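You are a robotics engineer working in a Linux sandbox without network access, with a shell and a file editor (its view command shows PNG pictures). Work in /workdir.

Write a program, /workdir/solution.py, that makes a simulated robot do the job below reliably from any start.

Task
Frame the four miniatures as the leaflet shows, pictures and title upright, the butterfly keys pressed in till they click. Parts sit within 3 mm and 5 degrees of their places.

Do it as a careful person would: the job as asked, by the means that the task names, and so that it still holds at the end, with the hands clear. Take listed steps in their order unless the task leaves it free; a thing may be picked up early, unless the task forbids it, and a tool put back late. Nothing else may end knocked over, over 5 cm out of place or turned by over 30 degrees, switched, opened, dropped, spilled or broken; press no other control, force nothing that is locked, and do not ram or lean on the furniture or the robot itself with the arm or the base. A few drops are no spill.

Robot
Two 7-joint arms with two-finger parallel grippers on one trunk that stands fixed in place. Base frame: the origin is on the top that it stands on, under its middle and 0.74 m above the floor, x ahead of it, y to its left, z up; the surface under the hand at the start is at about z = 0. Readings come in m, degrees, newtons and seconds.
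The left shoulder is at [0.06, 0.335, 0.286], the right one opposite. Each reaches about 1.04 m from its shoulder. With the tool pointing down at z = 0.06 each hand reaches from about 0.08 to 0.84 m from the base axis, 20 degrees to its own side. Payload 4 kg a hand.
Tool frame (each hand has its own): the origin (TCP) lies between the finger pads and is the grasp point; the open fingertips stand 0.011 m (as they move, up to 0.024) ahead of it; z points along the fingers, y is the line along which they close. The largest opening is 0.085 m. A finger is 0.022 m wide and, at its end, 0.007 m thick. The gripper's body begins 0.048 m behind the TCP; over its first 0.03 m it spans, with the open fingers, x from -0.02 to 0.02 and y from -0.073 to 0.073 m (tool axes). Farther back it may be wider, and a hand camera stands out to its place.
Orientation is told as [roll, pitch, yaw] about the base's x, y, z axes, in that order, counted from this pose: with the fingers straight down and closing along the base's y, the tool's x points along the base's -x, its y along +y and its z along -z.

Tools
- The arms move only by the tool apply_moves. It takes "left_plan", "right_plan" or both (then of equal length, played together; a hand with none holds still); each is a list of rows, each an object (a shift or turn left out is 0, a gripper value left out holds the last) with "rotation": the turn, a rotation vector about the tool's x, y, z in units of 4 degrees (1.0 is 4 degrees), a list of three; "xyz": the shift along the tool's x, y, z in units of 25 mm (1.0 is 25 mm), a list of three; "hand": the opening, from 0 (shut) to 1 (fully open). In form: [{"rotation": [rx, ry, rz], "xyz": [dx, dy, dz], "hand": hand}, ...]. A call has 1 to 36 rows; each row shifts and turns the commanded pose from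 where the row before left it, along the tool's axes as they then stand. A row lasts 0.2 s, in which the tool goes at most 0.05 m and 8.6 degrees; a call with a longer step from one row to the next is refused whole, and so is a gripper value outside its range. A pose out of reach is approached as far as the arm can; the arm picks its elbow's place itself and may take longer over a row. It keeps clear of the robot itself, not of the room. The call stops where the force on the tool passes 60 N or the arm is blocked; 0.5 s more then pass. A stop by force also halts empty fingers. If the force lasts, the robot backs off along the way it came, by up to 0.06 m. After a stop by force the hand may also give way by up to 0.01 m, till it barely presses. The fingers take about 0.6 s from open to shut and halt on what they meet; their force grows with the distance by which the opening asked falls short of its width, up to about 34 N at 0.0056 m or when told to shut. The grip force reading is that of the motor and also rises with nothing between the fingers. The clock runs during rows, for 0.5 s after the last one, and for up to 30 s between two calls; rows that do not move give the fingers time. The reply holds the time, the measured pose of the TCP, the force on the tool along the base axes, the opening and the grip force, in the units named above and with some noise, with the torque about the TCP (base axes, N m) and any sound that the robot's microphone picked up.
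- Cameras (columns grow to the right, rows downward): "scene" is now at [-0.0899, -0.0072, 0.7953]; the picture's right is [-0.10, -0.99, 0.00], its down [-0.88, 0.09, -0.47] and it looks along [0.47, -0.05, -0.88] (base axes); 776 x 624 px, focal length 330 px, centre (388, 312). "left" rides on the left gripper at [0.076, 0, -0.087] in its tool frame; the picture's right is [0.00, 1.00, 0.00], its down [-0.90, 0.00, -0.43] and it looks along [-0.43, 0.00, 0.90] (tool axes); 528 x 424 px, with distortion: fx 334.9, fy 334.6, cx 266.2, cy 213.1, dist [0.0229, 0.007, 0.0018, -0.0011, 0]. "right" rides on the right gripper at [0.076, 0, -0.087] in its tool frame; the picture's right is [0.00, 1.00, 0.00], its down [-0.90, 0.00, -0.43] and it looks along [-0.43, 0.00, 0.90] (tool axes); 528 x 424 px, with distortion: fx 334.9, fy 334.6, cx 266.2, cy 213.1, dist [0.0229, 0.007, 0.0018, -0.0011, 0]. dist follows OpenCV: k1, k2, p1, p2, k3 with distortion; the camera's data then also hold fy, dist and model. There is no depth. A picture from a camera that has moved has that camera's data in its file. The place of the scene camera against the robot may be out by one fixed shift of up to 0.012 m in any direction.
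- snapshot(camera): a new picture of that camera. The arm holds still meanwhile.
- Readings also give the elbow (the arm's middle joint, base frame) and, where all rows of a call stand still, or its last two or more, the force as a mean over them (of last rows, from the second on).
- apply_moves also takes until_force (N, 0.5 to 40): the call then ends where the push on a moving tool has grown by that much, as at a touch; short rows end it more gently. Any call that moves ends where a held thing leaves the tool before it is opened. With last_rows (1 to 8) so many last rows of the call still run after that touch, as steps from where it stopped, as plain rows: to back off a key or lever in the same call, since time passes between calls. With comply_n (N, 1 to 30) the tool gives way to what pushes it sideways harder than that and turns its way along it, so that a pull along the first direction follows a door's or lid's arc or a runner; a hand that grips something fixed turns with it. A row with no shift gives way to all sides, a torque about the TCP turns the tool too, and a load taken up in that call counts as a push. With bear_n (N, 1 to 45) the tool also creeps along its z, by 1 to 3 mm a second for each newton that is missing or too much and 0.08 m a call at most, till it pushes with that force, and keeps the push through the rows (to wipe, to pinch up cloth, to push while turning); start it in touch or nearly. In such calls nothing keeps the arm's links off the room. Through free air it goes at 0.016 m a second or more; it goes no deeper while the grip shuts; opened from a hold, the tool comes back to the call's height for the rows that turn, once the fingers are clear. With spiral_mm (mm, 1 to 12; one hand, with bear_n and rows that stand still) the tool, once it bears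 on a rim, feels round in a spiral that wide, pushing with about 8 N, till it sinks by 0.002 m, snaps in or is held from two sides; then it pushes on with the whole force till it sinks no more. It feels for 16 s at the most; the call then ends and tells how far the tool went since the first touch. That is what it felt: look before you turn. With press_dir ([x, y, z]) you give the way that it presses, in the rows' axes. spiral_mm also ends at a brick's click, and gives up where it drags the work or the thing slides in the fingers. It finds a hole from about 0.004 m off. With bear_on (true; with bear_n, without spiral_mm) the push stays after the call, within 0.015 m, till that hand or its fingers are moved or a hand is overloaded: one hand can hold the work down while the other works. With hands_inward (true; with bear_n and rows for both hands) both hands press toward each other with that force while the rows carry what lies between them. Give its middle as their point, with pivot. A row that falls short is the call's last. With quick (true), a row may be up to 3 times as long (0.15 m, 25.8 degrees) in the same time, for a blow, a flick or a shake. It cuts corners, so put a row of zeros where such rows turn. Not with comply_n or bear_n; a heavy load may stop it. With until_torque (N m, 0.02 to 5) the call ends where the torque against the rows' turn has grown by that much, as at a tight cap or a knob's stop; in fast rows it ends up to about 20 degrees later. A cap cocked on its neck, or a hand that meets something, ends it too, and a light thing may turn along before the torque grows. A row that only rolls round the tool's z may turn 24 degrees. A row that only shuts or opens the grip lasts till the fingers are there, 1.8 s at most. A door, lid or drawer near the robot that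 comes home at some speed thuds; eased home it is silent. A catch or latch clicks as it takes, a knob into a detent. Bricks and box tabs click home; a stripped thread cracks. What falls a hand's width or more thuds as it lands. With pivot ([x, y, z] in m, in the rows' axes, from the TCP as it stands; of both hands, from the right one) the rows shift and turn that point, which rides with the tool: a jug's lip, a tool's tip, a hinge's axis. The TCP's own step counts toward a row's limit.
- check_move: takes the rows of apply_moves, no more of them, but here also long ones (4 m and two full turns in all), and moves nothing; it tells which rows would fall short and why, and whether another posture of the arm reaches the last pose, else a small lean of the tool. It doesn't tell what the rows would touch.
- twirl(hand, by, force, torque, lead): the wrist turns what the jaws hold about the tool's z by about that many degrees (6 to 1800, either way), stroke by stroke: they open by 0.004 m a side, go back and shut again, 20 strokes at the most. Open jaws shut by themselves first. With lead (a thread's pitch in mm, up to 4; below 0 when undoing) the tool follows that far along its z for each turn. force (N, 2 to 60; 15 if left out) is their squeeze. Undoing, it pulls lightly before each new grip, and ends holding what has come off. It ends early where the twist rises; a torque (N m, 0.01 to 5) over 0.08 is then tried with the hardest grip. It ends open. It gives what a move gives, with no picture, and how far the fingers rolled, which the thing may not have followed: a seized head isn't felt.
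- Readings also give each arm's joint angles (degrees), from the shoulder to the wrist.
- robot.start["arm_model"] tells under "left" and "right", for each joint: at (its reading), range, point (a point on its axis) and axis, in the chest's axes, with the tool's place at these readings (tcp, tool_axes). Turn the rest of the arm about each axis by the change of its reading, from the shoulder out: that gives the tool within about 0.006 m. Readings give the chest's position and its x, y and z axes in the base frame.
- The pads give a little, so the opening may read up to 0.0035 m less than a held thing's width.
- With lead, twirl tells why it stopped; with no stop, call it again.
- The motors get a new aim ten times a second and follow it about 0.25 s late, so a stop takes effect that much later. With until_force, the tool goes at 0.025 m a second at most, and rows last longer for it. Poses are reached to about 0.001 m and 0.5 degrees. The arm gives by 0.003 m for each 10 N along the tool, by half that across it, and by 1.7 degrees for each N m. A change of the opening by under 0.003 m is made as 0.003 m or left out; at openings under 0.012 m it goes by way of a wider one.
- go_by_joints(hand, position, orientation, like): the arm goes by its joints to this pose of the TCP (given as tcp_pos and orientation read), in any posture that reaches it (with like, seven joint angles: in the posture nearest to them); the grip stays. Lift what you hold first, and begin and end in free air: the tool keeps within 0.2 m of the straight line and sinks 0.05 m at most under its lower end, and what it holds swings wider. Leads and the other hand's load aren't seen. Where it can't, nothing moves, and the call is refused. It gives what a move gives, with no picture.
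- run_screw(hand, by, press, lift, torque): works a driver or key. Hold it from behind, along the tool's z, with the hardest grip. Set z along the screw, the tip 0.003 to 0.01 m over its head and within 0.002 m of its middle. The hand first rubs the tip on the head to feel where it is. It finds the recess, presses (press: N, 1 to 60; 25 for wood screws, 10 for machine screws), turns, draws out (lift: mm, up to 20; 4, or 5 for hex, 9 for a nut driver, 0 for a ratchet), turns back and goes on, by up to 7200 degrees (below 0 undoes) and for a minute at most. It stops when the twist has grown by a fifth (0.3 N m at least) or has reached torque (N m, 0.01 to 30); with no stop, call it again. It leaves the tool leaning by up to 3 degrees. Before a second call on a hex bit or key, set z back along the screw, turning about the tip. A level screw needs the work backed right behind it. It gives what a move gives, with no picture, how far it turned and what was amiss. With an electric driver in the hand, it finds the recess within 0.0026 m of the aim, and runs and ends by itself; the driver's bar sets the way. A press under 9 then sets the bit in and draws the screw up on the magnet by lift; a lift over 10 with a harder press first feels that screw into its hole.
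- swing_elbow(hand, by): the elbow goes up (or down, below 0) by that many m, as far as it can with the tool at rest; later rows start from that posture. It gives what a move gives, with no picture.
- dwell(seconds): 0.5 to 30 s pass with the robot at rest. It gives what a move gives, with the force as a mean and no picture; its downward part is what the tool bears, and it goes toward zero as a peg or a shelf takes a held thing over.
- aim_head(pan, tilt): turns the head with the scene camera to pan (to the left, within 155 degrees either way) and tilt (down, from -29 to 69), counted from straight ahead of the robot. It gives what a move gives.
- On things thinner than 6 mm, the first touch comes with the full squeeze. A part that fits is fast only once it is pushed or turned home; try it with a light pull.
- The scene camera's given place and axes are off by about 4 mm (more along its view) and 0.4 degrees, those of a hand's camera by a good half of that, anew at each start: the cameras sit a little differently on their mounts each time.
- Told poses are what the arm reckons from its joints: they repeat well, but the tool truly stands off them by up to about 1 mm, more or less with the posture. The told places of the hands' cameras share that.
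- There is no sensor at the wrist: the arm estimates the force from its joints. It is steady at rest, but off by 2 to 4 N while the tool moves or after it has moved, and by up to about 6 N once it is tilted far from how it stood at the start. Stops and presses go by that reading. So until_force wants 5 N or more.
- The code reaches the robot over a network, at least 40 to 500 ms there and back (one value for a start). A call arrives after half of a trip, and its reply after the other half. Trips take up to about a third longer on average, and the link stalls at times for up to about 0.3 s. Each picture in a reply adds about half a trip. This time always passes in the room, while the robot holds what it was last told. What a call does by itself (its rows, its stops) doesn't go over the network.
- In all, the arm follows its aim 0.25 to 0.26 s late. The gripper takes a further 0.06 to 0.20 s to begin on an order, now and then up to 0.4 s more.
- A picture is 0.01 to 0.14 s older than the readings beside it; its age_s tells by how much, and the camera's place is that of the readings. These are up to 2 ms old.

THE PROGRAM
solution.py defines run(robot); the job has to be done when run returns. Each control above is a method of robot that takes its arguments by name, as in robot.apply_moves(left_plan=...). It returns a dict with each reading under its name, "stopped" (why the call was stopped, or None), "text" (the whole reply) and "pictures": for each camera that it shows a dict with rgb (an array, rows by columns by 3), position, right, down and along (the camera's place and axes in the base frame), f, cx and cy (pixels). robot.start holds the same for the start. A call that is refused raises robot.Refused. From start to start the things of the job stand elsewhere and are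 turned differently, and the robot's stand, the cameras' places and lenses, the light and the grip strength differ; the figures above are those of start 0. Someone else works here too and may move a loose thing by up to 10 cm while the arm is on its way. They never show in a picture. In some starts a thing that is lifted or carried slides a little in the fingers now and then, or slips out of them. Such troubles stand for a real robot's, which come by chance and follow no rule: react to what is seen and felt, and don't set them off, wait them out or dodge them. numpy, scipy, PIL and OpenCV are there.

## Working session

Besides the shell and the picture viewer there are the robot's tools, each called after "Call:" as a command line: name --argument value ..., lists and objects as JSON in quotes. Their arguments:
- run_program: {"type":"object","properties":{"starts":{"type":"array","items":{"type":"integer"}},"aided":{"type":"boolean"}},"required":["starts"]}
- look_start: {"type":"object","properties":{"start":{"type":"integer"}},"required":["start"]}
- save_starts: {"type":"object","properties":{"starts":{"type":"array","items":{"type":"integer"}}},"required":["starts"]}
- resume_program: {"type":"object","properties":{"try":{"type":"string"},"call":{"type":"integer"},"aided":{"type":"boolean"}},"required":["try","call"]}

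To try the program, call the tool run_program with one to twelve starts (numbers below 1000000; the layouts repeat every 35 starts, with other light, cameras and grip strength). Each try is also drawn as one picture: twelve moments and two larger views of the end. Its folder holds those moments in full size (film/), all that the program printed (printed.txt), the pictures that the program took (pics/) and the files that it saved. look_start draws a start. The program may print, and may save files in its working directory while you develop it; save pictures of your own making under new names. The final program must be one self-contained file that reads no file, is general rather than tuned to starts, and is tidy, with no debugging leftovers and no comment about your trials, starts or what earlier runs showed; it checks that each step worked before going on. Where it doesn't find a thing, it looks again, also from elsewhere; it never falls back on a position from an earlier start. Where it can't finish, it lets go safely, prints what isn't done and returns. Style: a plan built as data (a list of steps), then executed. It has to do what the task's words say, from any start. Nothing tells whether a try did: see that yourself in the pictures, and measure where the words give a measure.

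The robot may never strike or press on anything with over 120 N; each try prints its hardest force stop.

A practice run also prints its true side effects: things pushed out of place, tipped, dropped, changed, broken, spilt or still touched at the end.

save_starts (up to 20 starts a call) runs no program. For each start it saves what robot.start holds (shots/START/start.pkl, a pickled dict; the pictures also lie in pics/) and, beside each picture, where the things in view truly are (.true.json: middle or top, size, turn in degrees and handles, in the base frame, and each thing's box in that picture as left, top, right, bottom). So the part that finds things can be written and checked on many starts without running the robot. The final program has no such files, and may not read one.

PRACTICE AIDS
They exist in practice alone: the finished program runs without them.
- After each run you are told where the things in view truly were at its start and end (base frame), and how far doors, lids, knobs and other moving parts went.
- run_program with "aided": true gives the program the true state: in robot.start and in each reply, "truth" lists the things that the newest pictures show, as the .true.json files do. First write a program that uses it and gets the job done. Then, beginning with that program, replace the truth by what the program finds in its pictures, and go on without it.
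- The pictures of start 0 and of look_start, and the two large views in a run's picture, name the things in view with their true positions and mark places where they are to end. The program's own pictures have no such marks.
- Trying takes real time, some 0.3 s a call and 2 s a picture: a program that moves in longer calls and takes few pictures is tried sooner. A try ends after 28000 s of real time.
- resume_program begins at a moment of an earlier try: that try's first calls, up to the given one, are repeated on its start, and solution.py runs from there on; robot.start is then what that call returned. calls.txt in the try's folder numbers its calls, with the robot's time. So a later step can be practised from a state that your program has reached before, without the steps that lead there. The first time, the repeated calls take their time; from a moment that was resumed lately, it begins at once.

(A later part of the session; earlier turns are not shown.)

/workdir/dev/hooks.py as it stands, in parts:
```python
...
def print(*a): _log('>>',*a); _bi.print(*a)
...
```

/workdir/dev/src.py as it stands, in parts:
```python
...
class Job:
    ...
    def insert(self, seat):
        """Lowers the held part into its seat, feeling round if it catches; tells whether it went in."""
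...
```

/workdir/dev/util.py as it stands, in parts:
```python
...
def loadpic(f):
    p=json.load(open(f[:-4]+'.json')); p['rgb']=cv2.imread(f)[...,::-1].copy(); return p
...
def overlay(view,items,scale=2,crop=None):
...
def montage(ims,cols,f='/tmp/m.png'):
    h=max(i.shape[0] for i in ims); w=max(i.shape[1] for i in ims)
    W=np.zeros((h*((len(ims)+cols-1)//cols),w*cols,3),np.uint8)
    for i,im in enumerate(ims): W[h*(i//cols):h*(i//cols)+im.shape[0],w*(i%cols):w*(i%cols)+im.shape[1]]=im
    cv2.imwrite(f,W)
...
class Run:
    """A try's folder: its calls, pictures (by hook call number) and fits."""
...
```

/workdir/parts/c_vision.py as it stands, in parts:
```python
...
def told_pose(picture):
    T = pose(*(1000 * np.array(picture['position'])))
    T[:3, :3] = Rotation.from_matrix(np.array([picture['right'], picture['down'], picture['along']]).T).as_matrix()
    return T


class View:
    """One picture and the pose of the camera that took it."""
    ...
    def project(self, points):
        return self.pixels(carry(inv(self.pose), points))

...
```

Call:
run_program --starts '[1,2,3,4,5,6,7,8]' --aided true

```text
start 1: the program ran to its end; ended at 589 s after 318 calls; force stops 0; side effects: none; picture: runs/010_start1/film.png
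truly, at the start (base frame, m): green miniature painting middle [0.361, 0.132, 0.006], turned -83.0 degrees; yellow miniature painting middle [0.288, -0.281, 0.006], turned 32.0 degrees; red miniature painting middle [0.521, -0.171, 0.006], turned 84.0 degrees; blue miniature painting middle [0.474, 0.191, 0.006], turned 142.0 degrees; pinned moulding middle [0.293, -0.457, 0.016], turned 4.0 degrees; moulding middle [0.305, 0.239, 0.011], turned 1.0 degrees; moulding middle [0.313, -0.383, 0.011], turned 3.0 degrees; moulding middle [0.454, 0.313, 0.011], turned 2.0 degrees; title plate middle [0.424, -0.291, 0.005], turned 120.0 degrees; butterfly key middle [0.449, 0.259, 0.007], turned 3.0 degrees; butterfly key middle [0.089, 0.036, 0.007], turned 45.0 degrees; butterfly key middle [0.288, 0.148, 0.007], turned 137.0 degrees; butterfly key middle [0.528, 0.066, 0.007], turned -156.0 degrees; leaflet middle [0.669, -0.07, 0.133], turned -90.0 degrees; frame back middle [0.345, -0.07, 0.015], turned -90.0 degrees; shut pencil case middle [0.365, 0.485, 0.017], turned -82.0 degrees
truly, at the end (base frame, m): green miniature painting middle [0.382, -0.035, 0.021], turned -90.0 degrees; yellow miniature painting middle [0.381, -0.107, 0.021], turned -90.0 degrees; red miniature painting middle [0.309, -0.035, 0.021], turned -90.0 degrees; blue miniature painting middle [0.309, -0.107, 0.021], turned -90.0 degrees; pinned moulding middle [0.25, -0.07, 0.031], turned -90.0 degrees; moulding middle [0.346, -0.166, 0.026], turned 0.0 degrees; moulding middle [0.442, -0.071, 0.026], turned 90.0 degrees; moulding middle [0.346, 0.026, 0.026], turned 180.0 degrees; title plate middle [0.424, -0.291, 0.005], turned 120.0 degrees; butterfly key middle [0.25, 0.025, 0.034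], turned -90.0 degrees; butterfly key middle [0.089, 0.036, 0.007], turned 45.0 degrees; butterfly key middle [0.442, -0.167, 0.034], turned 180.0 degrees; butterfly key middle [0.442, 0.025, 0.034], turned -91.0 degrees; sketchbook middle [0.355, -0.625, 0.009], turned -95.0 degrees; shut pencil case middle [0.365, 0.485, 0.017], turned -82.0 degrees
fit the top moulding: the moulding slipped out of the fingers
fit the bottom left key: the butterfly key slipped out of the fingers
fit the bottom left key: the butterfly key slipped out of the fingers
press the bottom left key: the key does not click
press the bottom left key: the key does not click
press the bottom left key: the key does not click
Not done: press the bottom left key; fit the bottom right key; press the bottom right key; fit the title plate; look over the frame
calls 318 sim 588.8 real 959

start 2: the program ran to its end; ended at 649 s after 278 calls; force stops 0; side effects: none; picture: runs/010_start2/film.png
truly, at the start (base frame, m): green miniature painting middle [0.266, 0.119, 0.006], turned 2.0 degrees; yellow miniature painting middle [0.242, -0.285, 0.006], turned 41.0 degrees; red miniature painting middle [0.68, -0.372, 0.006], turned -46.0 degrees; blue miniature painting middle [0.379, 0.136, 0.006], turned -85.0 degrees; pinned moulding middle [0.334, -0.491, 0.016], turned -6.0 degrees; moulding middle [0.319, 0.241, 0.011], turned -2.0 degrees; moulding middle [0.308, -0.377, 0.011], turned 4.0 degrees; moulding middle [0.282, 0.329, 0.011], turned 11.0 degrees; title plate middle [0.422, -0.281, 0.005], turned 114.0 degrees; butterfly key middle [0.075, 0.154, 0.007], turned 63.0 degrees; butterfly key middle [0.197, 0.065, 0.007], turned -2.0 degrees; butterfly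 key middle [0.168, 0.124, 0.007], turned 22.0 degrees; butterfly key middle [0.523, 0.15, 0.007], turned -139.0 degrees; frame back middle [0.345, -0.07, 0.015], turned -90.0 degrees; leaflet middle [0.666, -0.064, 0.133], turned -90.0 degrees; shut pencil case middle [0.365, 0.485, 0.017], turned -82.0 degrees
truly, at the end (base frame, m): green miniature painting middle [0.381, -0.034, 0.021], turned -90.0 degrees; yellow miniature painting middle [0.38, -0.107, 0.021], turned -90.0 degrees; red miniature painting middle [0.308, -0.034, 0.021], turned -90.0 degrees; blue miniature painting middle [0.308, -0.107, 0.021], turned -90.0 degrees; pinned moulding middle [0.248, -0.07, 0.031], turned -90.0 degrees; moulding middle [0.344, -0.166, 0.026], turned 0.0 degrees; moulding middle [0.441, -0.071, 0.026], turned 90.0 degrees; moulding middle [0.345, 0.026, 0.026], turned 180.0 degrees; title plate middle [0.248, -0.071, 0.042], turned -90.0 degrees; butterfly key middle [0.44, -0.167, 0.034], turned 0.0 degrees; butterfly key middle [0.441, 0.025, 0.034], turned -90.0 degrees; butterfly key middle [0.249, 0.026, 0.034], turned 0.0 degrees; butterfly key middle [0.248, -0.166, 0.034], turned -90.0 degrees; sketchbook middle [0.355, -0.625, 0.009], turned -95.0 degrees; shut pencil case middle [0.365, 0.485, 0.017], turned -82.0 degrees
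fit the red miniature: there is no free way for the arm
look over the frame: not seen in place: top left key, title plate
look over the frame: not seen in place: top left key, title plate
Not done: look over the frame
calls 278 sim 648.5 real 997

start 3: the program ran to its end; ended at 2018 s after 917 calls; force stops 0; side effects: none; picture: runs/010_start3/film.png
truly, at the start (base frame, m): green miniature painting middle [0.51, 0.181, 0.006], turned 91.0 degrees; yellow miniature painting middle [0.239, -0.057, 0.006], turned -90.0 degrees; red miniature painting middle [0.468, -0.046, 0.006], turned 1.0 degrees; blue miniature painting middle [0.434, 0.356, 0.006], turned -151.0 degrees; pinned moulding middle [0.243, -0.275, 0.016], turned 3.0 degrees; moulding middle [0.208, 0.458, 0.011], turned 41.0 degrees; moulding middle [0.402, -0.182, 0.011], turned 6.0 degrees; moulding middle [0.516, 0.343, 0.011], turned -95.0 degrees; title plate middle [0.611, -0.21, 0.005], turned 1.0 degrees; butterfly key middle [0.1, 0.215, 0.007], turned 139.0 degrees; butterfly key middle [0.095, 0.132, 0.007], turned -159.0 degrees; butterfly key middle [0.354, 0.479, 0.007], turned 39.0 degrees; butterfly key middle [0.438, 0.537, 0.007], turned 157.0 degrees; frame back middle [0.345, 0.13, 0.015], turned -90.0 degrees; leaflet middle [0.67, 0.161, 0.133], turned -90.0 degrees; shut pencil case middle [0.365, 0.685, 0.017], turned -82.0 degrees
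truly, at the end (base frame, m): green miniature painting middle [0.38, 0.165, 0.021], turned -90.0 degrees; yellow miniature painting middle [0.381, 0.094, 0.021], turned -90.0 degrees; red miniature painting middle [0.309, 0.165, 0.021], turned -90.0 degrees; blue miniature painting middle [0.309, 0.094, 0.021], turned -90.0 degrees; pinned moulding middle [0.249, 0.13, 0.031], turned -90.0 degrees; moulding middle [0.345, 0.226, 0.026], turned 180.0 degrees; moulding middle [0.441, 0.129, 0.026], turned 90.0 degrees; moulding middle [0.345, 0.033, 0.026], turned 0.0 degrees; title plate middle [0.611, -0.21, 0.005], turned 1.0 degrees; butterfly key middle [0.129, 0.266, 0.007], turned -123.0 degrees; butterfly key middle [0.249, 0.226, 0.034], turned -180.0 degrees; butterfly key middle [0.441, 0.225, 0.034], turned 90.0 degrees; shut pencil case middle [0.365, 0.685, 0.017], turned -82.0 degrees; sketchbook middle [0.355, -0.765, 0.009], turned -85.0 degrees
fit the blue miniature: the blue miniature is no longer where it was
fit the pinned moulding: the moulding is no longer where it was
fit the pinned moulding: no moulding is to be found
fit the pinned moulding: no moulding is to be found
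fit the pinned moulding: the moulding slipped out of the fingers
fit the top left key: the butterfly key slipped out of the fingers
fit the top left key: the fingers did not close on the butterfly key
fit the bottom right key: the fingers met something beside the butterfly key
fit the bottom right key: the fingers met something beside the butterfly key
fit the bottom right key: the butterfly key is out of reach
fit the bottom right key: the fingers met something beside the butterfly key
fit the bottom right key: the fingers met something beside the butterfly key
fit the bottom right key: the fingers met something beside the butterfly key
fit the bottom right key: the fingers met something beside the butterfly key
fit the bottom right key: the fingers met something beside the butterfly key
Not done: fit the bottom right key; press the bottom right key; fit the title plate; look over the frame
calls 917 sim 2018.3 real 2850

start 4: the program ran to its end; ended at 622 s after 334 calls; force stops 0; side effects: none; picture: runs/010_start4/film.png
truly, at the start (base frame, m): green miniature painting middle [0.356, 0.108, 0.006], turned -82.0 degrees; yellow miniature painting middle [0.352, -0.426, 0.006], turned 49.0 degrees; red miniature painting middle [0.514, -0.095, 0.006], turned 120.0 degrees; blue miniature painting middle [0.518, 0.042, 0.006], turned 74.0 degrees; pinned moulding middle [0.57, -0.42, 0.016], turned -120.0 degrees; moulding middle [0.279, 0.222, 0.011], turned 4.0 degrees; moulding middle [0.331, -0.338, 0.011], turned 6.0 degrees; moulding middle [0.34, 0.309, 0.011], turned -5.0 degrees; title plate middle [0.168, -0.231, 0.005], turned 144.0 degrees; butterfly key middle [0.205, 0.079, 0.007], turned 89.0 degrees; butterfly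 key middle [0.44, 0.162, 0.007], turned 162.0 degrees; butterfly key middle [0.549, 0.225, 0.007], turned -152.0 degrees; butterfly key middle [0.452, 0.383, 0.007], turned -32.0 degrees; frame back middle [0.345, -0.07, 0.015], turned -90.0 degrees; leaflet middle [0.669, -0.07, 0.133], turned -90.0 degrees; shut pencil case middle [0.365, 0.485, 0.017], turned -82.0 degrees
truly, at the end (base frame, m): green miniature painting middle [0.38, -0.035, 0.021], turned -90.0 degrees; yellow miniature painting middle [0.38, -0.106, 0.021], turned -91.0 degrees; red miniature painting middle [0.309, -0.034, 0.021], turned -90.0 degrees; blue miniature painting middle [0.309, -0.106, 0.021], turned -90.0 degrees; pinned moulding middle [0.248, -0.069, 0.031], turned -91.0 degrees; moulding middle [0.344, -0.166, 0.026], turned 0.0 degrees; moulding middle [0.441, -0.071, 0.026], turned 90.0 degrees; moulding middle [0.345, 0.026, 0.026], turned 180.0 degrees; title plate middle [0.168, -0.231, 0.005], turned 144.0 degrees; butterfly key middle [0.44, -0.167, 0.034], turned -1.0 degrees; butterfly key middle [0.152, -0.098, 0.006], turned 176.0 degrees; butterfly key middle [0.249, 0.027, 0.034], turned 180.0 degrees; sketchbook middle [0.355, -0.625, 0.009], turned -95.0 degrees; shut pencil case middle [0.365, 0.485, 0.017], turned -82.0 degrees
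fit the yellow miniature: the yellow miniature slipped out of the fingers
fit the bottom right key: the butterfly key does not sit in its place
fit the bottom right key: the fingers did not close on the butterfly key
fit the bottom right key: the fingers met something beside the butterfly key
fit the bottom right key: the fingers did not close on the butterfly key
fit the bottom right key: the butterfly key is no longer where it was
fit the bottom right key: the fingers did not close on the butterfly key
fit the bottom right key: the fingers did not close on the butterfly key
fit the bottom right key: the butterfly key slipped out of the fingers
Not done: fit the bottom right key; press the bottom right key; fit the title plate; look over the frame
calls 334 sim 622.1 real 1038

start 5: the program ran to its end; ended at 610 s after 295 calls; force stops 0; side effects: none; picture: runs/010_start5/film.png
truly, at the start (base frame, m): green miniature painting middle [0.058, 0.121, 0.006], turned 69.0 degrees; yellow miniature painting middle [0.247, -0.314, 0.006], turned -44.0 degrees; red miniature painting middle [0.474, -0.348, 0.006], turned 119.0 degrees; blue miniature painting middle [0.528, 0.198, 0.006], turned 103.0 degrees; pinned moulding middle [0.282, -0.478, 0.016], turned -12.0 degrees; moulding middle [0.281, 0.099, 0.011], turned 7.0 degrees; moulding middle [0.288, -0.389, 0.011], turned 1.0 degrees; moulding middle [0.323, 0.259, 0.011], turned 167.0 degrees; title plate middle [0.416, -0.251, 0.005], turned 159.0 degrees; butterfly key middle [0.295, 0.337, 0.007], turned 113.0 degrees; butterfly key middle [0.14, 0.183, 0.007], turned 31.0 degrees; butterfly key middle [0.507, -0.024, 0.007], turned 166.0 degrees; butterfly key middle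 [0.395, 0.159, 0.007], turned 79.0 degrees; frame back middle [0.345, -0.07, 0.015], turned -90.0 degrees; leaflet middle [0.667, -0.073, 0.133], turned -90.0 degrees; shut pencil case middle [0.365, 0.485, 0.017], turned -82.0 degrees
truly, at the end (base frame, m): green miniature painting middle [0.381, -0.035, 0.021], turned -90.0 degrees; yellow miniature painting middle [0.382, -0.107, 0.021], turned -90.0 degrees; red miniature painting middle [0.309, -0.035, 0.021], turned -90.0 degrees; blue miniature painting middle [0.31, -0.107, 0.021], turned -90.0 degrees; pinned moulding middle [0.249, -0.071, 0.031], turned -90.0 degrees; moulding middle [0.345, -0.167, 0.026], turned 0.0 degrees; moulding middle [0.441, -0.071, 0.026], turned 90.0 degrees; moulding middle [0.345, 0.025, 0.026], turned -180.0 degrees; title plate middle [0.249, -0.072, 0.042], turned -90.0 degrees; butterfly key middle [0.441, 0.025, 0.034], turned 90.0 degrees; butterfly key middle [0.249, 0.025, 0.034], turned 1.0 degrees; butterfly key middle [0.441, -0.167, 0.034], turned 180.0 degrees; butterfly key middle [0.249, -0.167, 0.034], turned 90.0 degrees; sketchbook middle [0.355, -0.625, 0.009], turned -95.0 degrees; shut pencil case middle [0.365, 0.485, 0.017], turned -82.0 degrees
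look over the frame: not seen in place: top left key, title plate
look over the frame: not seen in place: top left key, title plate
Not done: look over the frame
calls 295 sim 610.1 real 1014

start 6: the program ran to its end; ended at 1389 s after 750 calls; force stops 0; side effects: none; picture: runs/010_start6/film.png
truly, at the start (base frame, m): green miniature painting middle [0.399, 0.173, 0.006], turned -104.0 degrees; yellow miniature painting middle [0.212, -0.305, 0.006], turned -50.0 degrees; red miniature painting middle [0.444, -0.281, 0.006], turned -125.0 degrees; blue miniature painting middle [0.509, 0.117, 0.006], turned -153.0 degrees; pinned moulding middle [0.266, -0.475, 0.016], turned -7.0 degrees; moulding middle [0.365, 0.251, 0.011], turned 1.0 degrees; moulding middle [0.353, -0.399, 0.011], turned -3.0 degrees; moulding middle [0.238, 0.173, 0.011], turned -1.0 degrees; title plate middle [0.614, -0.375, 0.005], turned 144.0 degrees; butterfly key middle [0.159, 0.076, 0.007], turned 49.0 degrees; butterfly key middle [0.198, 0.021, 0.007], turned 12.0 degrees; butterfly key middle [0.149, -0.04, 0.007], turned 69.0 degrees; butterfly key middle [0.096, 0.175, 0.007], turned -167.0 degrees; leaflet middle [0.665, -0.082, 0.133], turned -90.0 degrees; frame back middle [0.345, -0.07, 0.015], turned -90.0 degrees; shut pencil case middle [0.365, 0.485, 0.017], turned -82.0 degrees
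truly, at the end (base frame, m): green miniature painting middle [0.382, -0.035, 0.021], turned -90.0 degrees; yellow miniature painting middle [0.381, -0.108, 0.021], turned -90.0 degrees; red miniature painting middle [0.309, -0.035, 0.021], turned -90.0 degrees; blue miniature painting middle [0.309, -0.107, 0.021], turned -90.0 degrees; pinned moulding middle [0.249, -0.071, 0.031], turned -90.0 degrees; moulding middle [0.441, -0.071, 0.026], turned 90.0 degrees; moulding middle [0.345, 0.025, 0.026], turned 180.0 degrees; moulding middle [0.345, -0.167, 0.026], turned 0.0 degrees; title plate middle [0.485, -0.391, 0.005], turned 0.0 degrees; butterfly key middle [0.249, 0.025, 0.034], turned -1.0 degrees; butterfly key middle [0.441, -0.167, 0.034], turned 0.0 degrees; butterfly key middle [0.248, -0.167, 0.034], turned 89.0 degrees; butterfly key middle [0.441, 0.025, 0.034], turned 90.0 degrees; sketchbook middle [0.355, -0.625, 0.009], turned -95.0 degrees; shut pencil case middle [0.365, 0.485, 0.017], turned -82.0 degrees
fit the top right key: the butterfly key does not sit in its place
fit the title plate: the fingers did not close on the title plate
fit the title plate: the fingers met something beside the title plate
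fit the title plate: the fingers met something beside the title plate
fit the title plate: the fingers met something beside the title plate
fit the title plate: the title plate is no longer where it was
fit the title plate: no title plate is to be found
fit the title plate: the fingers met something beside the title plate
fit the title plate: the fingers met something beside the title plate
Not done: fit the title plate; look over the frame
calls 750 sim 1388.7 real 2018

start 7: the program ran to its end; ended at 587 s after 271 calls; force stops 0; side effects: none; picture: runs/010_start7/film.png
truly, at the start (base frame, m): green miniature painting middle [0.517, 0.147, 0.006], turned 39.0 degrees; yellow miniature painting middle [0.433, -0.35, 0.006], turned 92.0 degrees; red miniature painting middle [0.215, -0.237, 0.006], turned 82.0 degrees; blue miniature painting middle [0.131, 0.105, 0.006], turned 110.0 degrees; pinned moulding middle [0.526, -0.315, 0.016], turned -94.0 degrees; moulding middle [0.236, 0.216, 0.011], turned -14.0 degrees; moulding middle [0.265, -0.396, 0.011], turned 4.0 degrees; moulding middle [0.338, 0.31, 0.011], turned 1.0 degrees; title plate middle [0.369, -0.282, 0.005], turned 75.0 degrees; butterfly key middle [0.25, 0.074, 0.007], turned 179.0 degrees; butterfly key middle [0.349, 0.117, 0.007], turned -11.0 degrees; butterfly key middle [0.12, 0.004, 0.007], turned -119.0 degrees; butterfly key middle [0.345, 0.4, 0.007], turned 176.0 degrees; frame back middle [0.345, -0.07, 0.015], turned -90.0 degrees; leaflet middle [0.669, -0.07, 0.133], turned -90.0 degrees; brush tin middle [0.688, 0.517, 0.101], turned -90.0 degrees
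truly, at the end (base frame, m): green miniature painting middle [0.381, -0.034, 0.021], turned -90.0 degrees; yellow miniature painting middle [0.38, -0.105, 0.021], turned -90.0 degrees; red miniature painting middle [0.309, -0.033, 0.021], turned -90.0 degrees; blue miniature painting middle [0.309, -0.106, 0.021], turned -90.0 degrees; pinned moulding middle [0.248, -0.07, 0.031], turned -90.0 degrees; moulding middle [0.344, -0.165, 0.026], turned 0.0 degrees; moulding middle [0.441, -0.07, 0.026], turned 90.0 degrees; moulding middle [0.345, 0.027, 0.026], turned -180.0 degrees; title plate middle [0.248, -0.07, 0.042], turned -90.0 degrees; butterfly key middle [0.441, 0.026, 0.034], turned -90.0 degrees; butterfly key middle [0.44, -0.165, 0.034], turned 0.0 degrees; butterfly key middle [0.249, 0.026, 0.034], turned 179.0 degrees; butterfly key middle [0.248, -0.166, 0.034], turned 90.0 degrees; sketchbook middle [0.355, -0.625, 0.009], turned -95.0 degrees; shut pencil case middle [0.365, 0.485, 0.017], turned -82.0 degrees
fit the top right key: the butterfly key is no longer where it was
look over the frame: not seen in place: top left key, title plate
look over the frame: not seen in place: top left key, title plate
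Not done: look over the frame
calls 271 sim 587.3 real 967

start 8: the program ran to its end; ended at 503 s after 270 calls; force stops 0; side effects: none; picture: runs/010_start8/film.png
truly, at the start (base frame, m): green miniature painting middle [0.325, 0.11, 0.006], turned 139.0 degrees; yellow miniature painting middle [0.299, -0.363, 0.006], turned 43.0 degrees; red miniature painting middle [0.446, -0.361, 0.006], turned -47.0 degrees; blue miniature painting middle [0.177, 0.118, 0.006], turned 66.0 degrees; pinned moulding middle [0.358, -0.461, 0.016], turned 0.0 degrees; moulding middle [0.366, 0.201, 0.011], turned -2.0 degrees; moulding middle [0.188, -0.223, 0.011], turned 0.0 degrees; moulding middle [0.427, 0.278, 0.011], turned 5.0 degrees; title plate middle [0.393, -0.237, 0.005], turned 5.0 degrees; butterfly key middle [0.152, 0.034, 0.007], turned 112.0 degrees; butterfly key middle [0.396, 0.119, 0.007], turned -156.0 degrees; butterfly key middle [0.192, -0.109, 0.007], turned -127.0 degrees; butterfly key middle [0.386, 0.386, 0.007], turned -68.0 degrees; leaflet middle [0.64, -0.13, 0.133], turned -84.0 degrees; frame back middle [0.345, -0.07, 0.015], turned -90.0 degrees; shut pencil case middle [0.365, 0.485, 0.017], turned -82.0 degrees
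truly, at the end (base frame, m): green miniature painting middle [0.381, -0.034, 0.021], turned -90.0 degrees; yellow miniature painting middle [0.381, -0.107, 0.021], turned -90.0 degrees; red miniature painting middle [0.31, -0.034, 0.021], turned -90.0 degrees; blue miniature painting middle [0.309, -0.106, 0.021], turned -90.0 degrees; pinned moulding middle [0.249, -0.07, 0.031], turned -90.0 degrees; moulding middle [0.441, -0.071, 0.026], turned 90.0 degrees; moulding middle [0.345, -0.166, 0.026], turned 0.0 degrees; moulding middle [0.345, 0.026, 0.026], turned 180.0 degrees; title plate middle [0.249, -0.07, 0.042], turned -90.0 degrees; butterfly key middle [0.441, -0.167, 0.034], turned 179.0 degrees; butterfly key middle [0.249, 0.026, 0.034], turned 180.0 degrees; butterfly key middle [0.249, -0.166, 0.034], turned -90.0 degrees; butterfly key middle [0.441, 0.025, 0.034], turned -90.0 degrees; sketchbook middle [0.355, -0.625, 0.009], turned -95.0 degrees; shut pencil case middle [0.365, 0.485, 0.017], turned -82.0 degrees
fit the pinned moulding: the moulding is no longer where it was
The miniatures are framed.
calls 270 sim 503.0 real 840
```

```bash
cd /workdir && cat > dev/show.sh <<'EOF'
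#!/bin/bash
# show.sh run from to : compact log between hook calls
awk -v a=$2 -v b=$3 '{ if ($1 ~ /^[0-9]+$/) n=$1+0; if (n>=a && n<=b) print }' /workdir/runs/$1/log.txt | grep -v "sup 0\.[0-${4:-4}]" | sed -e 's/ \[[-0-9]*, [-0-9]*, [-0-9]*, [-0-9]*, [-0-9]*, [-0-9]*, [-0-9]*\]//' -e "s/'until_force': /uf/" -e 's/stopped in row [0-9]* ([a-z]* hand): //' -e 's/, /,/g' -e 's/   */ /g' -e 's/-0\.0,/0,/g' -e 's/\b0\.0,/0,/g' | cut -c1-170
EOF
chmod +x dev/show.sh; for r in runs/010_*; do echo $r; awk '{ if ($1 ~ /^[0-9]+$/) n=$1; if ($1==">>") print n, $0 }' $r/log.txt | cut -c1-90 | head -9; done; dev/show.sh 010_start1 255 305
```

```text
runs/010_start1
125 >> fit the top moulding: the moulding slipped out of the fingers
231 >> fit the bottom left key: the butterfly key slipped out of the fingers
243 >> fit the bottom left key: the butterfly key slipped out of the fingers
301 >> press the bottom left key: the key does not click
308 >> press the bottom left key: the key does not click
315 >> press the bottom left key: the key does not click
318 >> Not done: press the bottom left key; fit the bottom right key; press the bottom rig
runs/010_start2
63 >> fit the red miniature: there is no free way for the arm
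272 >> look over the frame: not seen in place: top left key, title plate
276 >> look over the frame: not seen in place: top left key, title plate
278 >> Not done: look over the frame
runs/010_start3
69 >> fit the blue miniature: the blue miniature is no longer where it was
306 >> fit the pinned moulding: the moulding is no longer where it was
407 >> fit the pinned moulding: no moulding is to be found
503 >> fit the pinned moulding: no moulding is to be found
591 >> fit the pinned moulding: the moulding slipped out of the fingers
744 >> fit the top left key: the butterfly key slipped out of the fingers
755 >> fit the top left key: the fingers did not close on the butterfly key
822 >> fit the bottom right key: the fingers met something beside the butterfly key
836 >> fit the bottom right key: the fingers met something beside the butterfly key
runs/010_start4
49 >> fit the yellow miniature: the yellow miniature slipped out of the fingers
255 >> fit the bottom right key: the butterfly key does not sit in its place
265 >> fit the bottom right key: the fingers did not close on the butterfly key
275 >> fit the bottom right key: the fingers met something beside the butterfly key
287 >> fit the bottom right key: the fingers did not close on the butterfly key
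295 >> fit the bottom right key: the butterfly key is no longer where it was
306 >> fit the bottom right key: the fingers did not close on the butterfly key
318 >> fit the bottom right key: the fingers did not close on the butterfly key
331 >> fit the bottom right key: the butterfly key slipped out of the fingers
runs/010_start5
289 >> look over the frame: not seen in place: top left key, title plate
293 >> look over the frame: not seen in place: top left key, title plate
295 >> Not done: look over the frame
runs/010_start6
168 >> fit the top right key: the butterfly key does not sit in its place
287 >> fit the title plate: the fingers did not close on the title plate
343 >> fit the title plate: the fingers met something beside the title plate
353 >> fit the title plate: the fingers met something beside the title plate
397 >> fit the title plate: the fingers met something beside the title plate
477 >> fit the title plate: the title plate is no longer where it was
585 >> fit the title plate: no title plate is to be found
662 >> fit the title plate: the fingers met something beside the title plate
747 >> fit the title plate: the fingers met something beside the title plate
runs/010_start7
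154 >> fit the top right key: the butterfly key is no longer where it was
265 >> look over the frame: not seen in place: top left key, title plate
269 >> look over the frame: not seen in place: top left key, title plate
271 >> Not done: look over the frame
runs/010_start8
94 >> fit the pinned moulding: the moulding is no longer where it was
270 >> The miniatures are framed.
255 go_by l t 489.0 [421.4,140.6,109.1] [-0.3,-0.2,179.9] F [0.5,0.4,-0.3] w 84.9 0.1 
256 snapshot left
 fit spot KEY [419.16,141.37,0,0,0,86.06] d [-0.6,-0.16,0,0,0,-3.94] sup 0.53 seen 1.00
 fit spot KEY [462.49,58.02,0,0,0,167.99] d [1.5,0.21,0,0,0,-2.01] sup 0.53 seen 1.00
257 go_by l t 490.9 [402.1,166.2,124.5] [0.1,9.7,-179.9] F [0.9,0.3,0.0] w 84.9 0.0 
258 snapshot left
259 apply l t 491.9 [402.0,115.7,124.0] [0.1,10.1,-179.8] F [1.5,0.7,-0.2] w 84.9 0.1 
260 snapshot left
 fit spot_askew KEY [423.48,139.51,1.66,-28.46,10.1,87.23] d [-2.46,-4.48,1.66,-28.46,10.1,-2.77] sup 0.53 seen 1.00
 fit spot_askew KEY [424.86,140.38,1.19,-43.5,4.02,86.41] d [1.01,-1.03,-0.9,-14.78,-4.95,-3.62] sup 0.56 seen 1.00
 fit spot_askew KEY [467.52,54.75,-8.88,4.51,17.59,-178.36] d [-5.18,3.37,-8.88,4.51,17.59,11.64] sup 0.57 seen 1.00
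 fit spot_askew KEY [470.73,58.18,-3.74,-6.67,29.05,-179.21] d [-4.71,-3.02,4.15,-11.02,11.36,-1.66] sup 0.53 seen 1.00
 fit spot_askew KEY [418.69,141.8,2.09,1.17,1.16,86.07] d [-1.17,3.31,-9.91,1.17,1.16,-3.93] sup 0.58 seen 1.00
 fit spot_askew KEY [467.33,70.01,26.09,2.82,23.34,-179.13] d [-4.38,-5.89,14.09,2.82,23.34,10.87] sup 0.57 seen 1.00
 fit spot_askew KEY [478.02,56.4,24.63,-33.47,-4.27,102.2] d [7.43,-8.02,12.63,-33.47,-4.27,12.2] sup 0.55 seen 1.00
 fit spot_askew KEY [479.66,58.29,28.73,-45.45,3.05,101.41] d [1.8,-3.87,2.22,-11.79,6.54,3.39] sup 0.59 seen 1.00
 fit spot_askew KEY [427.0,150.98,41.93,8.19,-15.22,82.15] d [5.01,-3.0,16.93,8.19,-15.22,-7.85] sup 0.57 seen 1.00
 fit spot_askew KEY [466.6,81.84,43.87,-2.21,24.01,179.09] d [-2.98,-9.54,18.87,-2.21,24.01,9.09] sup 0.59 seen 1.00
 fit spot_askew KEY [427.28,151.13,42.6,7.82,-15.69,82.44] d [4.16,-0.28,5.6,7.82,-15.69,-7.56] sup 0.55 seen 1.00
 fit spot_askew KEY [464.16,86.67,49.52,-10.7,16.05,178.02] d [-1.77,-8.13,12.52,-10.7,16.05,8.02] sup 0.63 seen 1.00
261 go_by l t 496.4 [437.4,508.5,255.7] [-10.5,5.3,-140.4] F [0.4,0.2,0.0] w 84.9 0.0 
262 go_by l t 498.1 [390.7,577.1,347.8] [-8.9,3.5,-131.7] F [1.4,0.6,0.0] w 84.9 0.0 
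263 go_by l t 499.7 [331.5,633.0,320.2] [-6.1,1.5,-124.1] F [-0.6,-0.3,-0.1] w 84.9 0.1 
264 go_by l t 501.6 [192.7,696.7,370.5] [-0.2,0.1,-110.0] F [-0.1,0.6,-0.1] w 84.9 0.2 
265 go_by r t 505.4 [538.1,-424.0,244.2] [9.9,-16.1,-131.3] F [-0.6,-1.0,0.0] w 85.2 0.2 
266 go_by r t 508.6 [377.3,150.9,102.9] [-4.6,-23.7,-1.6] F [-1.1,0.1,1.0] w 85.2 0.0 
267 apply r t 510.0 [390.0,145.8,49.4] [-4.5,-23.2,-1.7] F [-0.7,0.9,-0.1] w 34.8 0.1 
268 snapshot right
 fit pick KEY [425.67,141.5,1.8,-43.54,2.25,84.59] d [1.12,-1.01,-0.01,0.06,-0.02,-2.54] sup 0.70 seen 1.00
269 apply r {uf8.0} t 512.7 [410.4,143.9,30.5] [-2.5,-23.3,-4.3] F [-1.3,0.9,1.6] w 34.8 0.1 
270 apply r t 514.0 [410.3,143.9,30.4] [-2.5,-23.3,-4.3] F [-1.4,0.9,1.5] w 21.9 25.7 
271 apply r t 515.6 [409.9,143.7,91.1] [-2.5,-23.3,-4.3] F [-0.5,0.5,-0.2] w 21.9 25.8 
272 go_by r t 517.5 [406.3,123.6,99.4] [7.7,-0.6,-45.5] F [-1.2,0.2,0.4] w 21.9 26.0 
273 go_by r t 519.2 [439.8,120.6,91.9] [0,20.1,-90.0] F [-0.5,0.3,0.6] w 21.9 26.1 
274 apply r t 520.0 [439.8,120.2,61.6] [0.1,20.1,-89.9] F [-1.0,0.9,1.1] w 21.9 25.6 
275 apply r {uf6} t 523.0 [440.2,120.6,32.2] [0.1,20.0,-89.9] F [0.2,-0.3,1.9] w 21.9 26.1 touch 
276 apply r t 524.2 [440.3,120.7,32.3] [0.1,20.0,-89.9] F [0.2,-0.3,1.9] w 26.7 0.0 
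277 apply r t 525.4 [440.1,120.1,68.1] [0.1,20.1,-89.9] F [0.8,-0.2,1.1] w 26.7 0.0 
278 apply r t 526.4 [440.0,120.7,83.8] [0.1,20.1,-89.9] F [0.1,-0.6,1.1] w 26.7 0.1 
279 apply r t 528.1 [440.0,120.8,83.8] [0.1,20.1,-89.9] F [0,-0.5,1.1] w 85.2 0.1 
280 go_by r t 530.5 [440.2,129.1,109.6] [-0.1,0,-89.9] F [-0.4,-0.5,1.0] w 85.2 0.1 
281 snapshot right
 fit spot KEY [440.72,121.94,0,0,0,-0.16] d [0.72,-1.02,0,0,0,-0.16] sup 0.81 seen 1.00
 fit spot KEY [438.91,5.85,0,0,0,50.4] d [-0.4,-2.18,0,0,0,-19.6] sup 0.53 seen 1.00
282 apply r t 532.3 [440.8,121.6,57.1] [-0.2,-0.2,-90.4] F [-1.1,0.7,0.7] w 34.8 0.1 
283 snapshot right
 fit pick KEY [441.38,123.03,0,0,0,-1.63] d [0.66,1.09,0,0,0,-1.47] sup 0.64 seen 1.00
284 apply r {uf8.0} t 535.0 [442.1,123.5,29.7] [-0.1,-0.1,-91.7] F [-0.4,-0.2,2.0] w 34.8 0.1 
285 apply r t 536.3 [442.1,123.4,29.4] [-0.1,-0.1,-91.7] F [-0.3,-0.2,1.9] w 21.9 26.3 
286 apply r t 537.9 [441.2,123.1,90.1] [-0.2,-0.2,-91.7] F [-0.4,-0.3,0.3] w 21.9 26.3 
287 go_by r t 540.5 [266.2,7.9,87.6] [0.2,0,-45.3] F [-0.2,0.8,0.5] w 21.9 26.1 
288 snapshot right
 fit held_pose group [267.79,6.49,58.2,0.2,0.1,-45.3] d [1.78,0.04,0,0,0,-0.0] sup 0.75 seen 0.60
 fit measure RECESS [249.07,25.61,27.5,0,0,44.89] d [0.14,-0.83,0,0,0,-0.03] sup 0.71 seen 1.00
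289 apply r t 541.4 [247.4,27.0,86.0] [0.1,-0.1,-45.3] F [-0.3,-0.8,0.7] w 21.9 25.5 
290 apply r {uf8.0} t 544.1 [247.2,27.0,66.3] [0.1,-0.2,-45.2] F [-1.1,-0.7,1.6] w 21.9 25.7 touch 
291 apply r {'bear_n': 15,'spiral_mm': 4} t 548.8 [249.1,24.8,61.0] [-0.3,0,-45.1] F [-0.6,-0.2,2.6] w 21.9 25.9 it sank and bears again,or is held from two sides; the co
292 apply r t 549.9 [249.3,25.0,60.9] [-0.3,0,-45.1] F [0.1,0.1,1.3] w 27.3 0.0 
293 apply r t 551.1 [249.1,25.6,96.3] [-0.2,0,-45.1] F [-0.7,-0.1,1.1] w 27.3 0.0 
294 apply r t 552.5 [249.0,26.5,137.5] [0.1,0.2,-45.1] F [0.2,-0.2,0.5] w 85.2 0.0 
295 snapshot right
 fit sits KEY [249.63,23.9,28.5,0.02,0,44.05] d [-0.81,-1.61,0,0.02,0,-0.84] sup 0.83 seen 1.00
296 apply r t 554.2 [249.0,26.4,137.2] [0.1,0.2,-45.1] F [0.3,-0.2,0.5] w 0.0 20.5 
297 go_by r t 555.4 [248.1,25.9,85.8] [0.1,0.2,-45.1] F [-0.2,-0.9,0.6] w 0.0 20.6 
298 apply r {uf22} t 558.3 [248.7,25.8,63.5] [0.1,0.1,-45.1] F [-0.4,-1.7,3.0] w 0.0 16.0 touch 
299 apply r {uf38} t 560.4 [248.7,25.9,63.5] [0.3,-0.3,-45.2] F [0.1,-1.0,5.4] w 0.0 16.0 touch 
300 apply r {'bear_n': 45} t 561.5 [248.8,26.2,63.0] [0.4,-0.3,-45.3] F [-2.6,-9.2,42.3] w 0.0 15.5 
301 apply r t 562.3 [247.8,26.4,68.7] [-0.4,0.5,-44.8] F [-0.4,-0.4,0.7] w 0.0 20.4 
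>> press the bottom left key: the key does not click
302 apply r t 563.2 [248.2,25.6,86.3] [-0.5,0.4,-44.8] F [-0.9,-0.1,1.7] w 0.0 20.4 
303 apply r t 564.2 [248.1,25.6,85.9] [-0.5,0.4,-44.8] F [-0.9,-0.1,1.7] w 0.0 20.6 
304 go_by r t 565.0 [248.0,25.6,85.9] [-0.2,0.1,-44.8] F [0.1,-0.1,1.3] w 0.0 20.4 
305 apply r {uf22} t 568.0 [248.7,26.4,63.8] [-0.2,0,-44.8] F [0.1,-1.0,3.4] w 0.0 15.4 touch 
```

```bash
cd /workdir && cat >> dev/util.py <<'EOF'
def crops(R,items,r=70,scale=3,cols=4,f='/tmp/m.png'):
    """items: (call n, base point or None)"""
    ims=[]
    for n,pt in items:
        fs=[q for q in R.fits if n in q['ns']]
        v=View(loadpic(R.file[n]),fs[0]['cams'][fs[0]['ns'].index(n)] if fs else told_pose(loadpic(R.file[n])))
        c=v.project(np.array([pt],float))[0] if pt is not None else (264,212)
        im=overlay(v,[],scale,(c,r)).copy(); cv2.putText(im,str(n),(4,18),0,0.6,(255,255,255),2); ims.append(im)
    if f: montage(ims,cols,f)
    return ims
def truths(R,n,name):
    r=[r for m,nm,kw,r in R.log if m==n][0]
    return [(t['centre'],t['yaw'],t['tilt'],t['foot_top_z']) for t in r.get('truth',[]) if name in t['name']]
EOF
dev/show.sh 010_start1 118 126 5; dev/show.sh 010_start1 224 254 6;  python3 - <<'EOF'
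import sys; sys.path.insert(0,'/workdir/dev')
from util import *
R=Run('010_start1')
ns=[n for n in sorted(R.file) if 220<n<300]; print(ns)
for n in ns: print(n,[t for t in truths(R,n,'key') if t[3][0]<0.027 or t[2]])
print([(n,r['heard']) for n,nm,kw,r in R.log if isinstance(r,dict) and r.get('heard')])
crops(R,[(258,(425,140,6)),(268,(425,140,6)),(281,(441,122,6)),(283,(441,122,6)),(288,(258,16,45)),(295,(249,25,40))],60,3,3)
EOF
```

```text
118 snapshot right
 fit sits MOULDING [344.99,-166.74,14.94,-0.02,0,-0.2] d [0.36,-0.36,0.02,0,0.01,-0.04] sup 0.85 seen 1.00
119 go_by r t 246.8 [338.1,-381.4,161.0] [0,0.2,-177.5] F [0.2,0.1,0.9] w 85.2 0.1 
120 snapshot right
 fit spot MOULDING [312.77,-382.45,0,0,0,2.5] d [1.68,-0.02,0,0,0,-0.5] sup 0.79 seen 1.00
121 apply r t 249.1 [323.1,-381.7,67.2] [0,0.1,-177.5] F [-0.9,0.5,1.3] w 45.3 0.0 
122 snapshot right
 fit pick MOULDING [313.08,-382.74,0,0,0,2.46] d [0.29,-0.3,0,0,0,-0.04] sup 0.84 seen 0.95
123 apply r {uf8.0} t 252.3 [323.3,-382.4,30.3] [0,0.2,-177.5] F [-1.3,-0.2,0.8] w 45.3 0.0 
124 apply r t 254.1 [323.0,-382.5,31.1] [0.2,0.1,-177.4] F [-0.4,0.3,0.6] w 32.1 26.3 
125 apply r t 255.6 [323.7,-382.5,91.1] [0,0.1,-177.5] F [-0.7,0.3,-0.3] w 0.0 19.7 the held thing left the tool; the commanded pose is now the measured one 
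>> fit the top moulding: the moulding slipped out of the fingers
126 apply r t 257.4 [323.8,-382.6,91.2] [0.1,0.2,-177.5] F [-1.0,0.5,0.0] w 84.9 0.1 
224 go_by l t 438.9 [451.5,256.4,109.5] [-0.1,-0.1,150.0] F [-0.2,-0.4,0.1] w 84.9 0.0 
225 snapshot left
 fit spot KEY [448.97,257.68,0,0,0,47.59] d [0.52,0.48,0,0,0,-2.41] sup 0.90 seen 1.00
226 apply l t 440.9 [449.0,257.9,56.4] [0,-0.2,137.5] F [-1.0,-0.1,-0.7] w 35.1 0.1 
227 snapshot left
 fit pick KEY [448.61,258.06,0,0,0,46.93] d [0.05,0.53,0,0,0,-0.66] sup 0.70 seen 1.00
228 apply l {uf8.0} t 443.5 [448.5,257.9,29.3] [0,-0.3,137.1] F [0.3,-0.3,-0.2] w 35.1 0.0 
229 apply l t 444.7 [448.5,257.8,29.6] [0,-0.3,137.0] F [0.3,-0.7,0.3] w 21.9 25.8 
230 apply l t 446.2 [448.5,257.9,89.9] [0,-0.3,137.1] F [0.5,0.8,0.0] w 21.9 25.7 
231 go_by l t 448.1 [404.1,172.3,88.9] [-0.3,-0.2,136.4] F [0.7,1.4,-0.7] w 0.0 18.5 stopped (left hand): the held thing left the tool; the commanded pose is now the meas
>> fit the bottom left key: the butterfly key slipped out of the fingers
232 apply l t 449.6 [404.4,173.1,89.0] [-0.2,-0.2,136.4] F [0.6,0.4,-1.0] w 85.2 0.0 
233 go_by l t 451.1 [407.1,203.9,124.6] [0,10.1,134.7] F [1.2,1.5,1.3] w 85.2 0.1 
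234 snapshot left
235 apply l t 452.1 [371.9,169.6,124.3] [-0.1,10.0,134.8] F [1.0,1.5,-0.2] w 85.2 0.0 
236 snapshot left
 fit spot_askew KEY [420.71,174.63,-9.08,3.03,5.22,137.94] d [-0.18,0.92,-9.08,3.03,5.22,-2.06] sup 0.90 seen 1.00
 fit spot_askew KEY [420.42,170.76,0.48,18.75,9.99,138.78] d [-3.23,3.55,9.13,15.64,4.81,0.57] sup 0.80 seen 1.00
 fit spot_askew KEY [422.28,171.99,8.27,9.85,3.2,138.42] d [-0.89,2.45,-3.73,9.85,3.2,-1.58] sup 0.93 seen 1.00
 fit spot_askew KEY [419.27,173.57,1.02,13.02,-7.66,138.47] d [3.69,-0.4,-7.09,3.0,-10.69,1.92] sup 0.82 seen 1.00
 fit spot_askew KEY [422.8,171.67,9.97,9.51,4.81,138.6] d [-0.09,2.24,-15.03,9.51,4.81,-1.4] sup 0.93 seen 1.00
 fit spot_askew KEY [419.61,171.5,0.58,18.55,2.41,139.22] d [3.05,0.69,-9.41,8.98,-2.27,1.02] sup 0.84 seen 1.00
 fit spot_askew KEY [422.83,171.33,10.71,10.72,5.56,138.69] d [0.43,3.12,-26.29,10.72,5.56,-1.31] sup 0.93 seen 1.00
 fit spot_askew KEY [419.53,171.55,0.45,18.73,1.95,139.33] d [3.61,0.13,-10.16,7.93,-3.42,1.31] sup 0.84 seen 1.00
237 go_by l t 456.6 [439.8,200.5,103.7] [2.0,-18.7,-131.1] F [-0.5,0.4,-0.5] w 85.2 0.1 
238 apply l t 458.1 [429.6,186.7,53.6] [1.9,-18.8,-131.2] F [-1.7,0.2,-0.8] w 34.8 0.1 
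239 snapshot left
240 apply l {uf8.0} t 460.7 [426.5,179.8,28.8] [1.7,-18.6,-129.9] F [-2.2,-0.6,-2.2] w 34.8 0.0 
241 apply l t 461.9 [426.6,179.8,28.7] [1.7,-18.6,-129.9] F [-2.0,-0.7,-2.0] w 21.9 25.6 
242 apply l t 463.4 [426.3,180.7,89.4] [1.8,-18.5,-129.9] F [-0.6,-0.4,-0.6] w 21.9 25.8 
243 go_by l t 466.5 [426.1,179.7,85.9] [1.1,-10.6,172.3] F [-0.8,0.4,-0.6] w 0.0 21.2 stopped (left hand): the held thing left the tool; the commanded pose is now the mea
>> fit the bottom left key: the butterfly key slipped out of the fingers
244 apply l t 468.1 [426.4,180.1,85.7] [1.1,-10.7,172.4] F [-1.4,0.6,-0.1] w 84.9 0.0 
245 go_by l t 470.4 [424.5,212.0,124.6] [-0.1,10.1,135.0] F [1.3,1.0,-0.6] w 84.9 0.0 
246 snapshot left
247 apply l t 471.4 [388.3,176.3,124.8] [-0.2,10.1,135.1] F [1.0,0.6,0.4] w 84.9 0.0 
248 snapshot left
249 go_by l t 475.2 [417.3,520.2,307.3] [-5.1,2.3,-164.1] F [0.7,-0.4,0.0] w 84.9 0.0 
250 go_by l t 477.9 [193.2,696.7,370.0] [-0.1,0.2,-110.0] F [0.5,0.7,0.6] w 84.9 0.0 
251 snapshot scene
252 go_by l t 481.2 [332.3,632.1,316.7] [-3.8,-0.7,-125.6] F [0.3,0.1,-1.4] w 84.9 0.1 
253 go_by l t 484.2 [372.2,317.4,290.1] [-5.2,-0.3,-133.8] F [1.0,0.5,0.6] w 84.9 0.0 
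254 go_by l t 486.6 [436.8,508.8,247.5] [-6.9,-0.5,-142.2] F [0.9,0,-0.8] w 84.9 0.0 
[221, 225, 227, 234, 236, 239, 246, 248, 251, 256, 258, 260, 268, 281, 283, 288, 295]
221 [([0.449, 0.259, 0.007], 3.0, 0, [0.0, 0.013]), ([0.089, 0.036, 0.007], 45.0, 0, [0.0, 0.013])]
225 [([0.449, 0.259, 0.007], 3.0, 0, [0.0, 0.013]), ([0.089, 0.036, 0.007], 45.0, 0, [0.0, 0.013])]
227 [([0.449, 0.259, 0.007], 3.0, 0, [0.0, 0.013]), ([0.089, 0.036, 0.007], 45.0, 0, [0.0, 0.013])]
234 [([0.422, 0.176, 0.007], 4.0, 180, [0.0, 0.013]), ([0.089, 0.036, 0.007], 45.0, 0, [0.0, 0.013])]
236 [([0.422, 0.176, 0.007], 4.0, 180, [0.0, 0.013]), ([0.089, 0.036, 0.007], 45.0, 0, [0.0, 0.013])]
239 [([0.422, 0.176, 0.007], 4.0, 180, [0.0, 0.013]), ([0.089, 0.036, 0.007], 45.0, 0, [0.0, 0.013])]
246 [([0.42, 0.142, 0.006], -94.0, 90, [-0.011, 0.023]), ([0.089, 0.036, 0.007], 45.0, 0, [0.0, 0.013])]
248 [([0.42, 0.142, 0.006], -94.0, 90, [-0.011, 0.023]), ([0.089, 0.036, 0.007], 45.0, 0, [0.0, 0.013])]
251 [([0.42, 0.142, 0.006], -94.0, 90, [-0.011, 0.023]), ([0.089, 0.036, 0.007], 45.0, 0, [0.0, 0.013])]
256 [([0.42, 0.142, 0.006], -94.0, 90, [-0.011, 0.023]), ([0.089, 0.036, 0.007], 45.0, 0, [0.0, 0.013])]
258 [([0.42, 0.142, 0.006], -94.0, 90, [-0.011, 0.023]), ([0.089, 0.036, 0.007], 45.0, 0, [0.0, 0.013])]
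260 [([0.42, 0.142, 0.006], -94.0, 90, [-0.011, 0.023]), ([0.089, 0.036, 0.007], 45.0, 0, [0.0, 0.013])]
268 [([0.42, 0.142, 0.006], -94.0, 90, [-0.011, 0.023]), ([0.089, 0.036, 0.007], 45.0, 0, [0.0, 0.013])]
281 [([0.441, 0.122, 0.007], -135.0, 180, [0.0, 0.013]), ([0.089, 0.036, 0.007], 45.0, 0, [0.0, 0.013])]
283 [([0.441, 0.122, 0.007], -135.0, 180, [0.0, 0.013]), ([0.089, 0.036, 0.007], 45.0, 0, [0.0, 0.013])]
288 [([0.267, 0.007, 0.065], -91.0, 180, [0.058, 0.071]), ([0.089, 0.036, 0.007], 45.0, 0, [0.0, 0.013])]
295 [([0.25, 0.025, 0.034], -90.0, 180, [0.027, 0.04]), ([0.089, 0.036, 0.007], 45.0, 0, [0.0, 0.013])]
[(195, 'snap'), (215, 'snap')]
```

View /tmp/m.png

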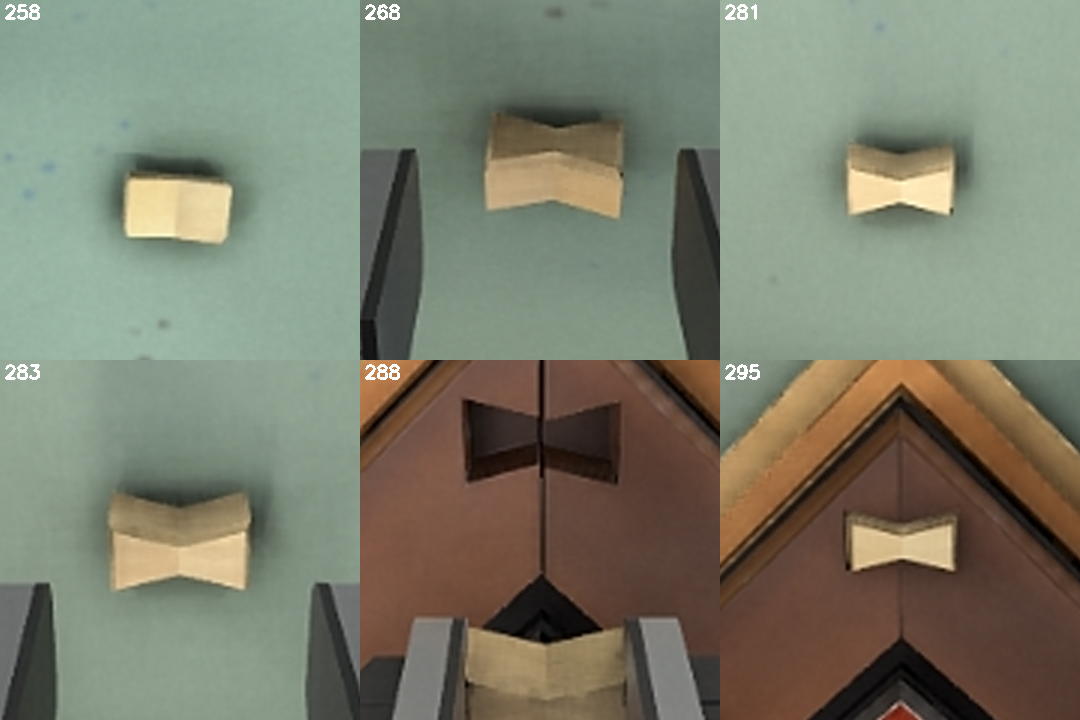

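```bash
cd /workdir && python3 - <<'EOF'
import sys; sys.path.insert(0,'/workdir/dev')
from util import *
R=Run('010_start1')
ims=crops(R,[(227,(449,258,7)),(239,(422,175,7)),(283,(441,122,7)),(268,(421,141,6))],38,6,f=None)
for run in ('010_start5','010_start8'):
    R=Run(run); fs=[f for f in R.fits if f['who']=='pick' and f['shape']=='KEY'][:2]
    ims+=crops(R,[(f['n'],f['pose'][:3,3]+(0,0,7)) for f in fs],38,6,f=None)
montage(ims,4)
EOF
```

```text
(no output)
```

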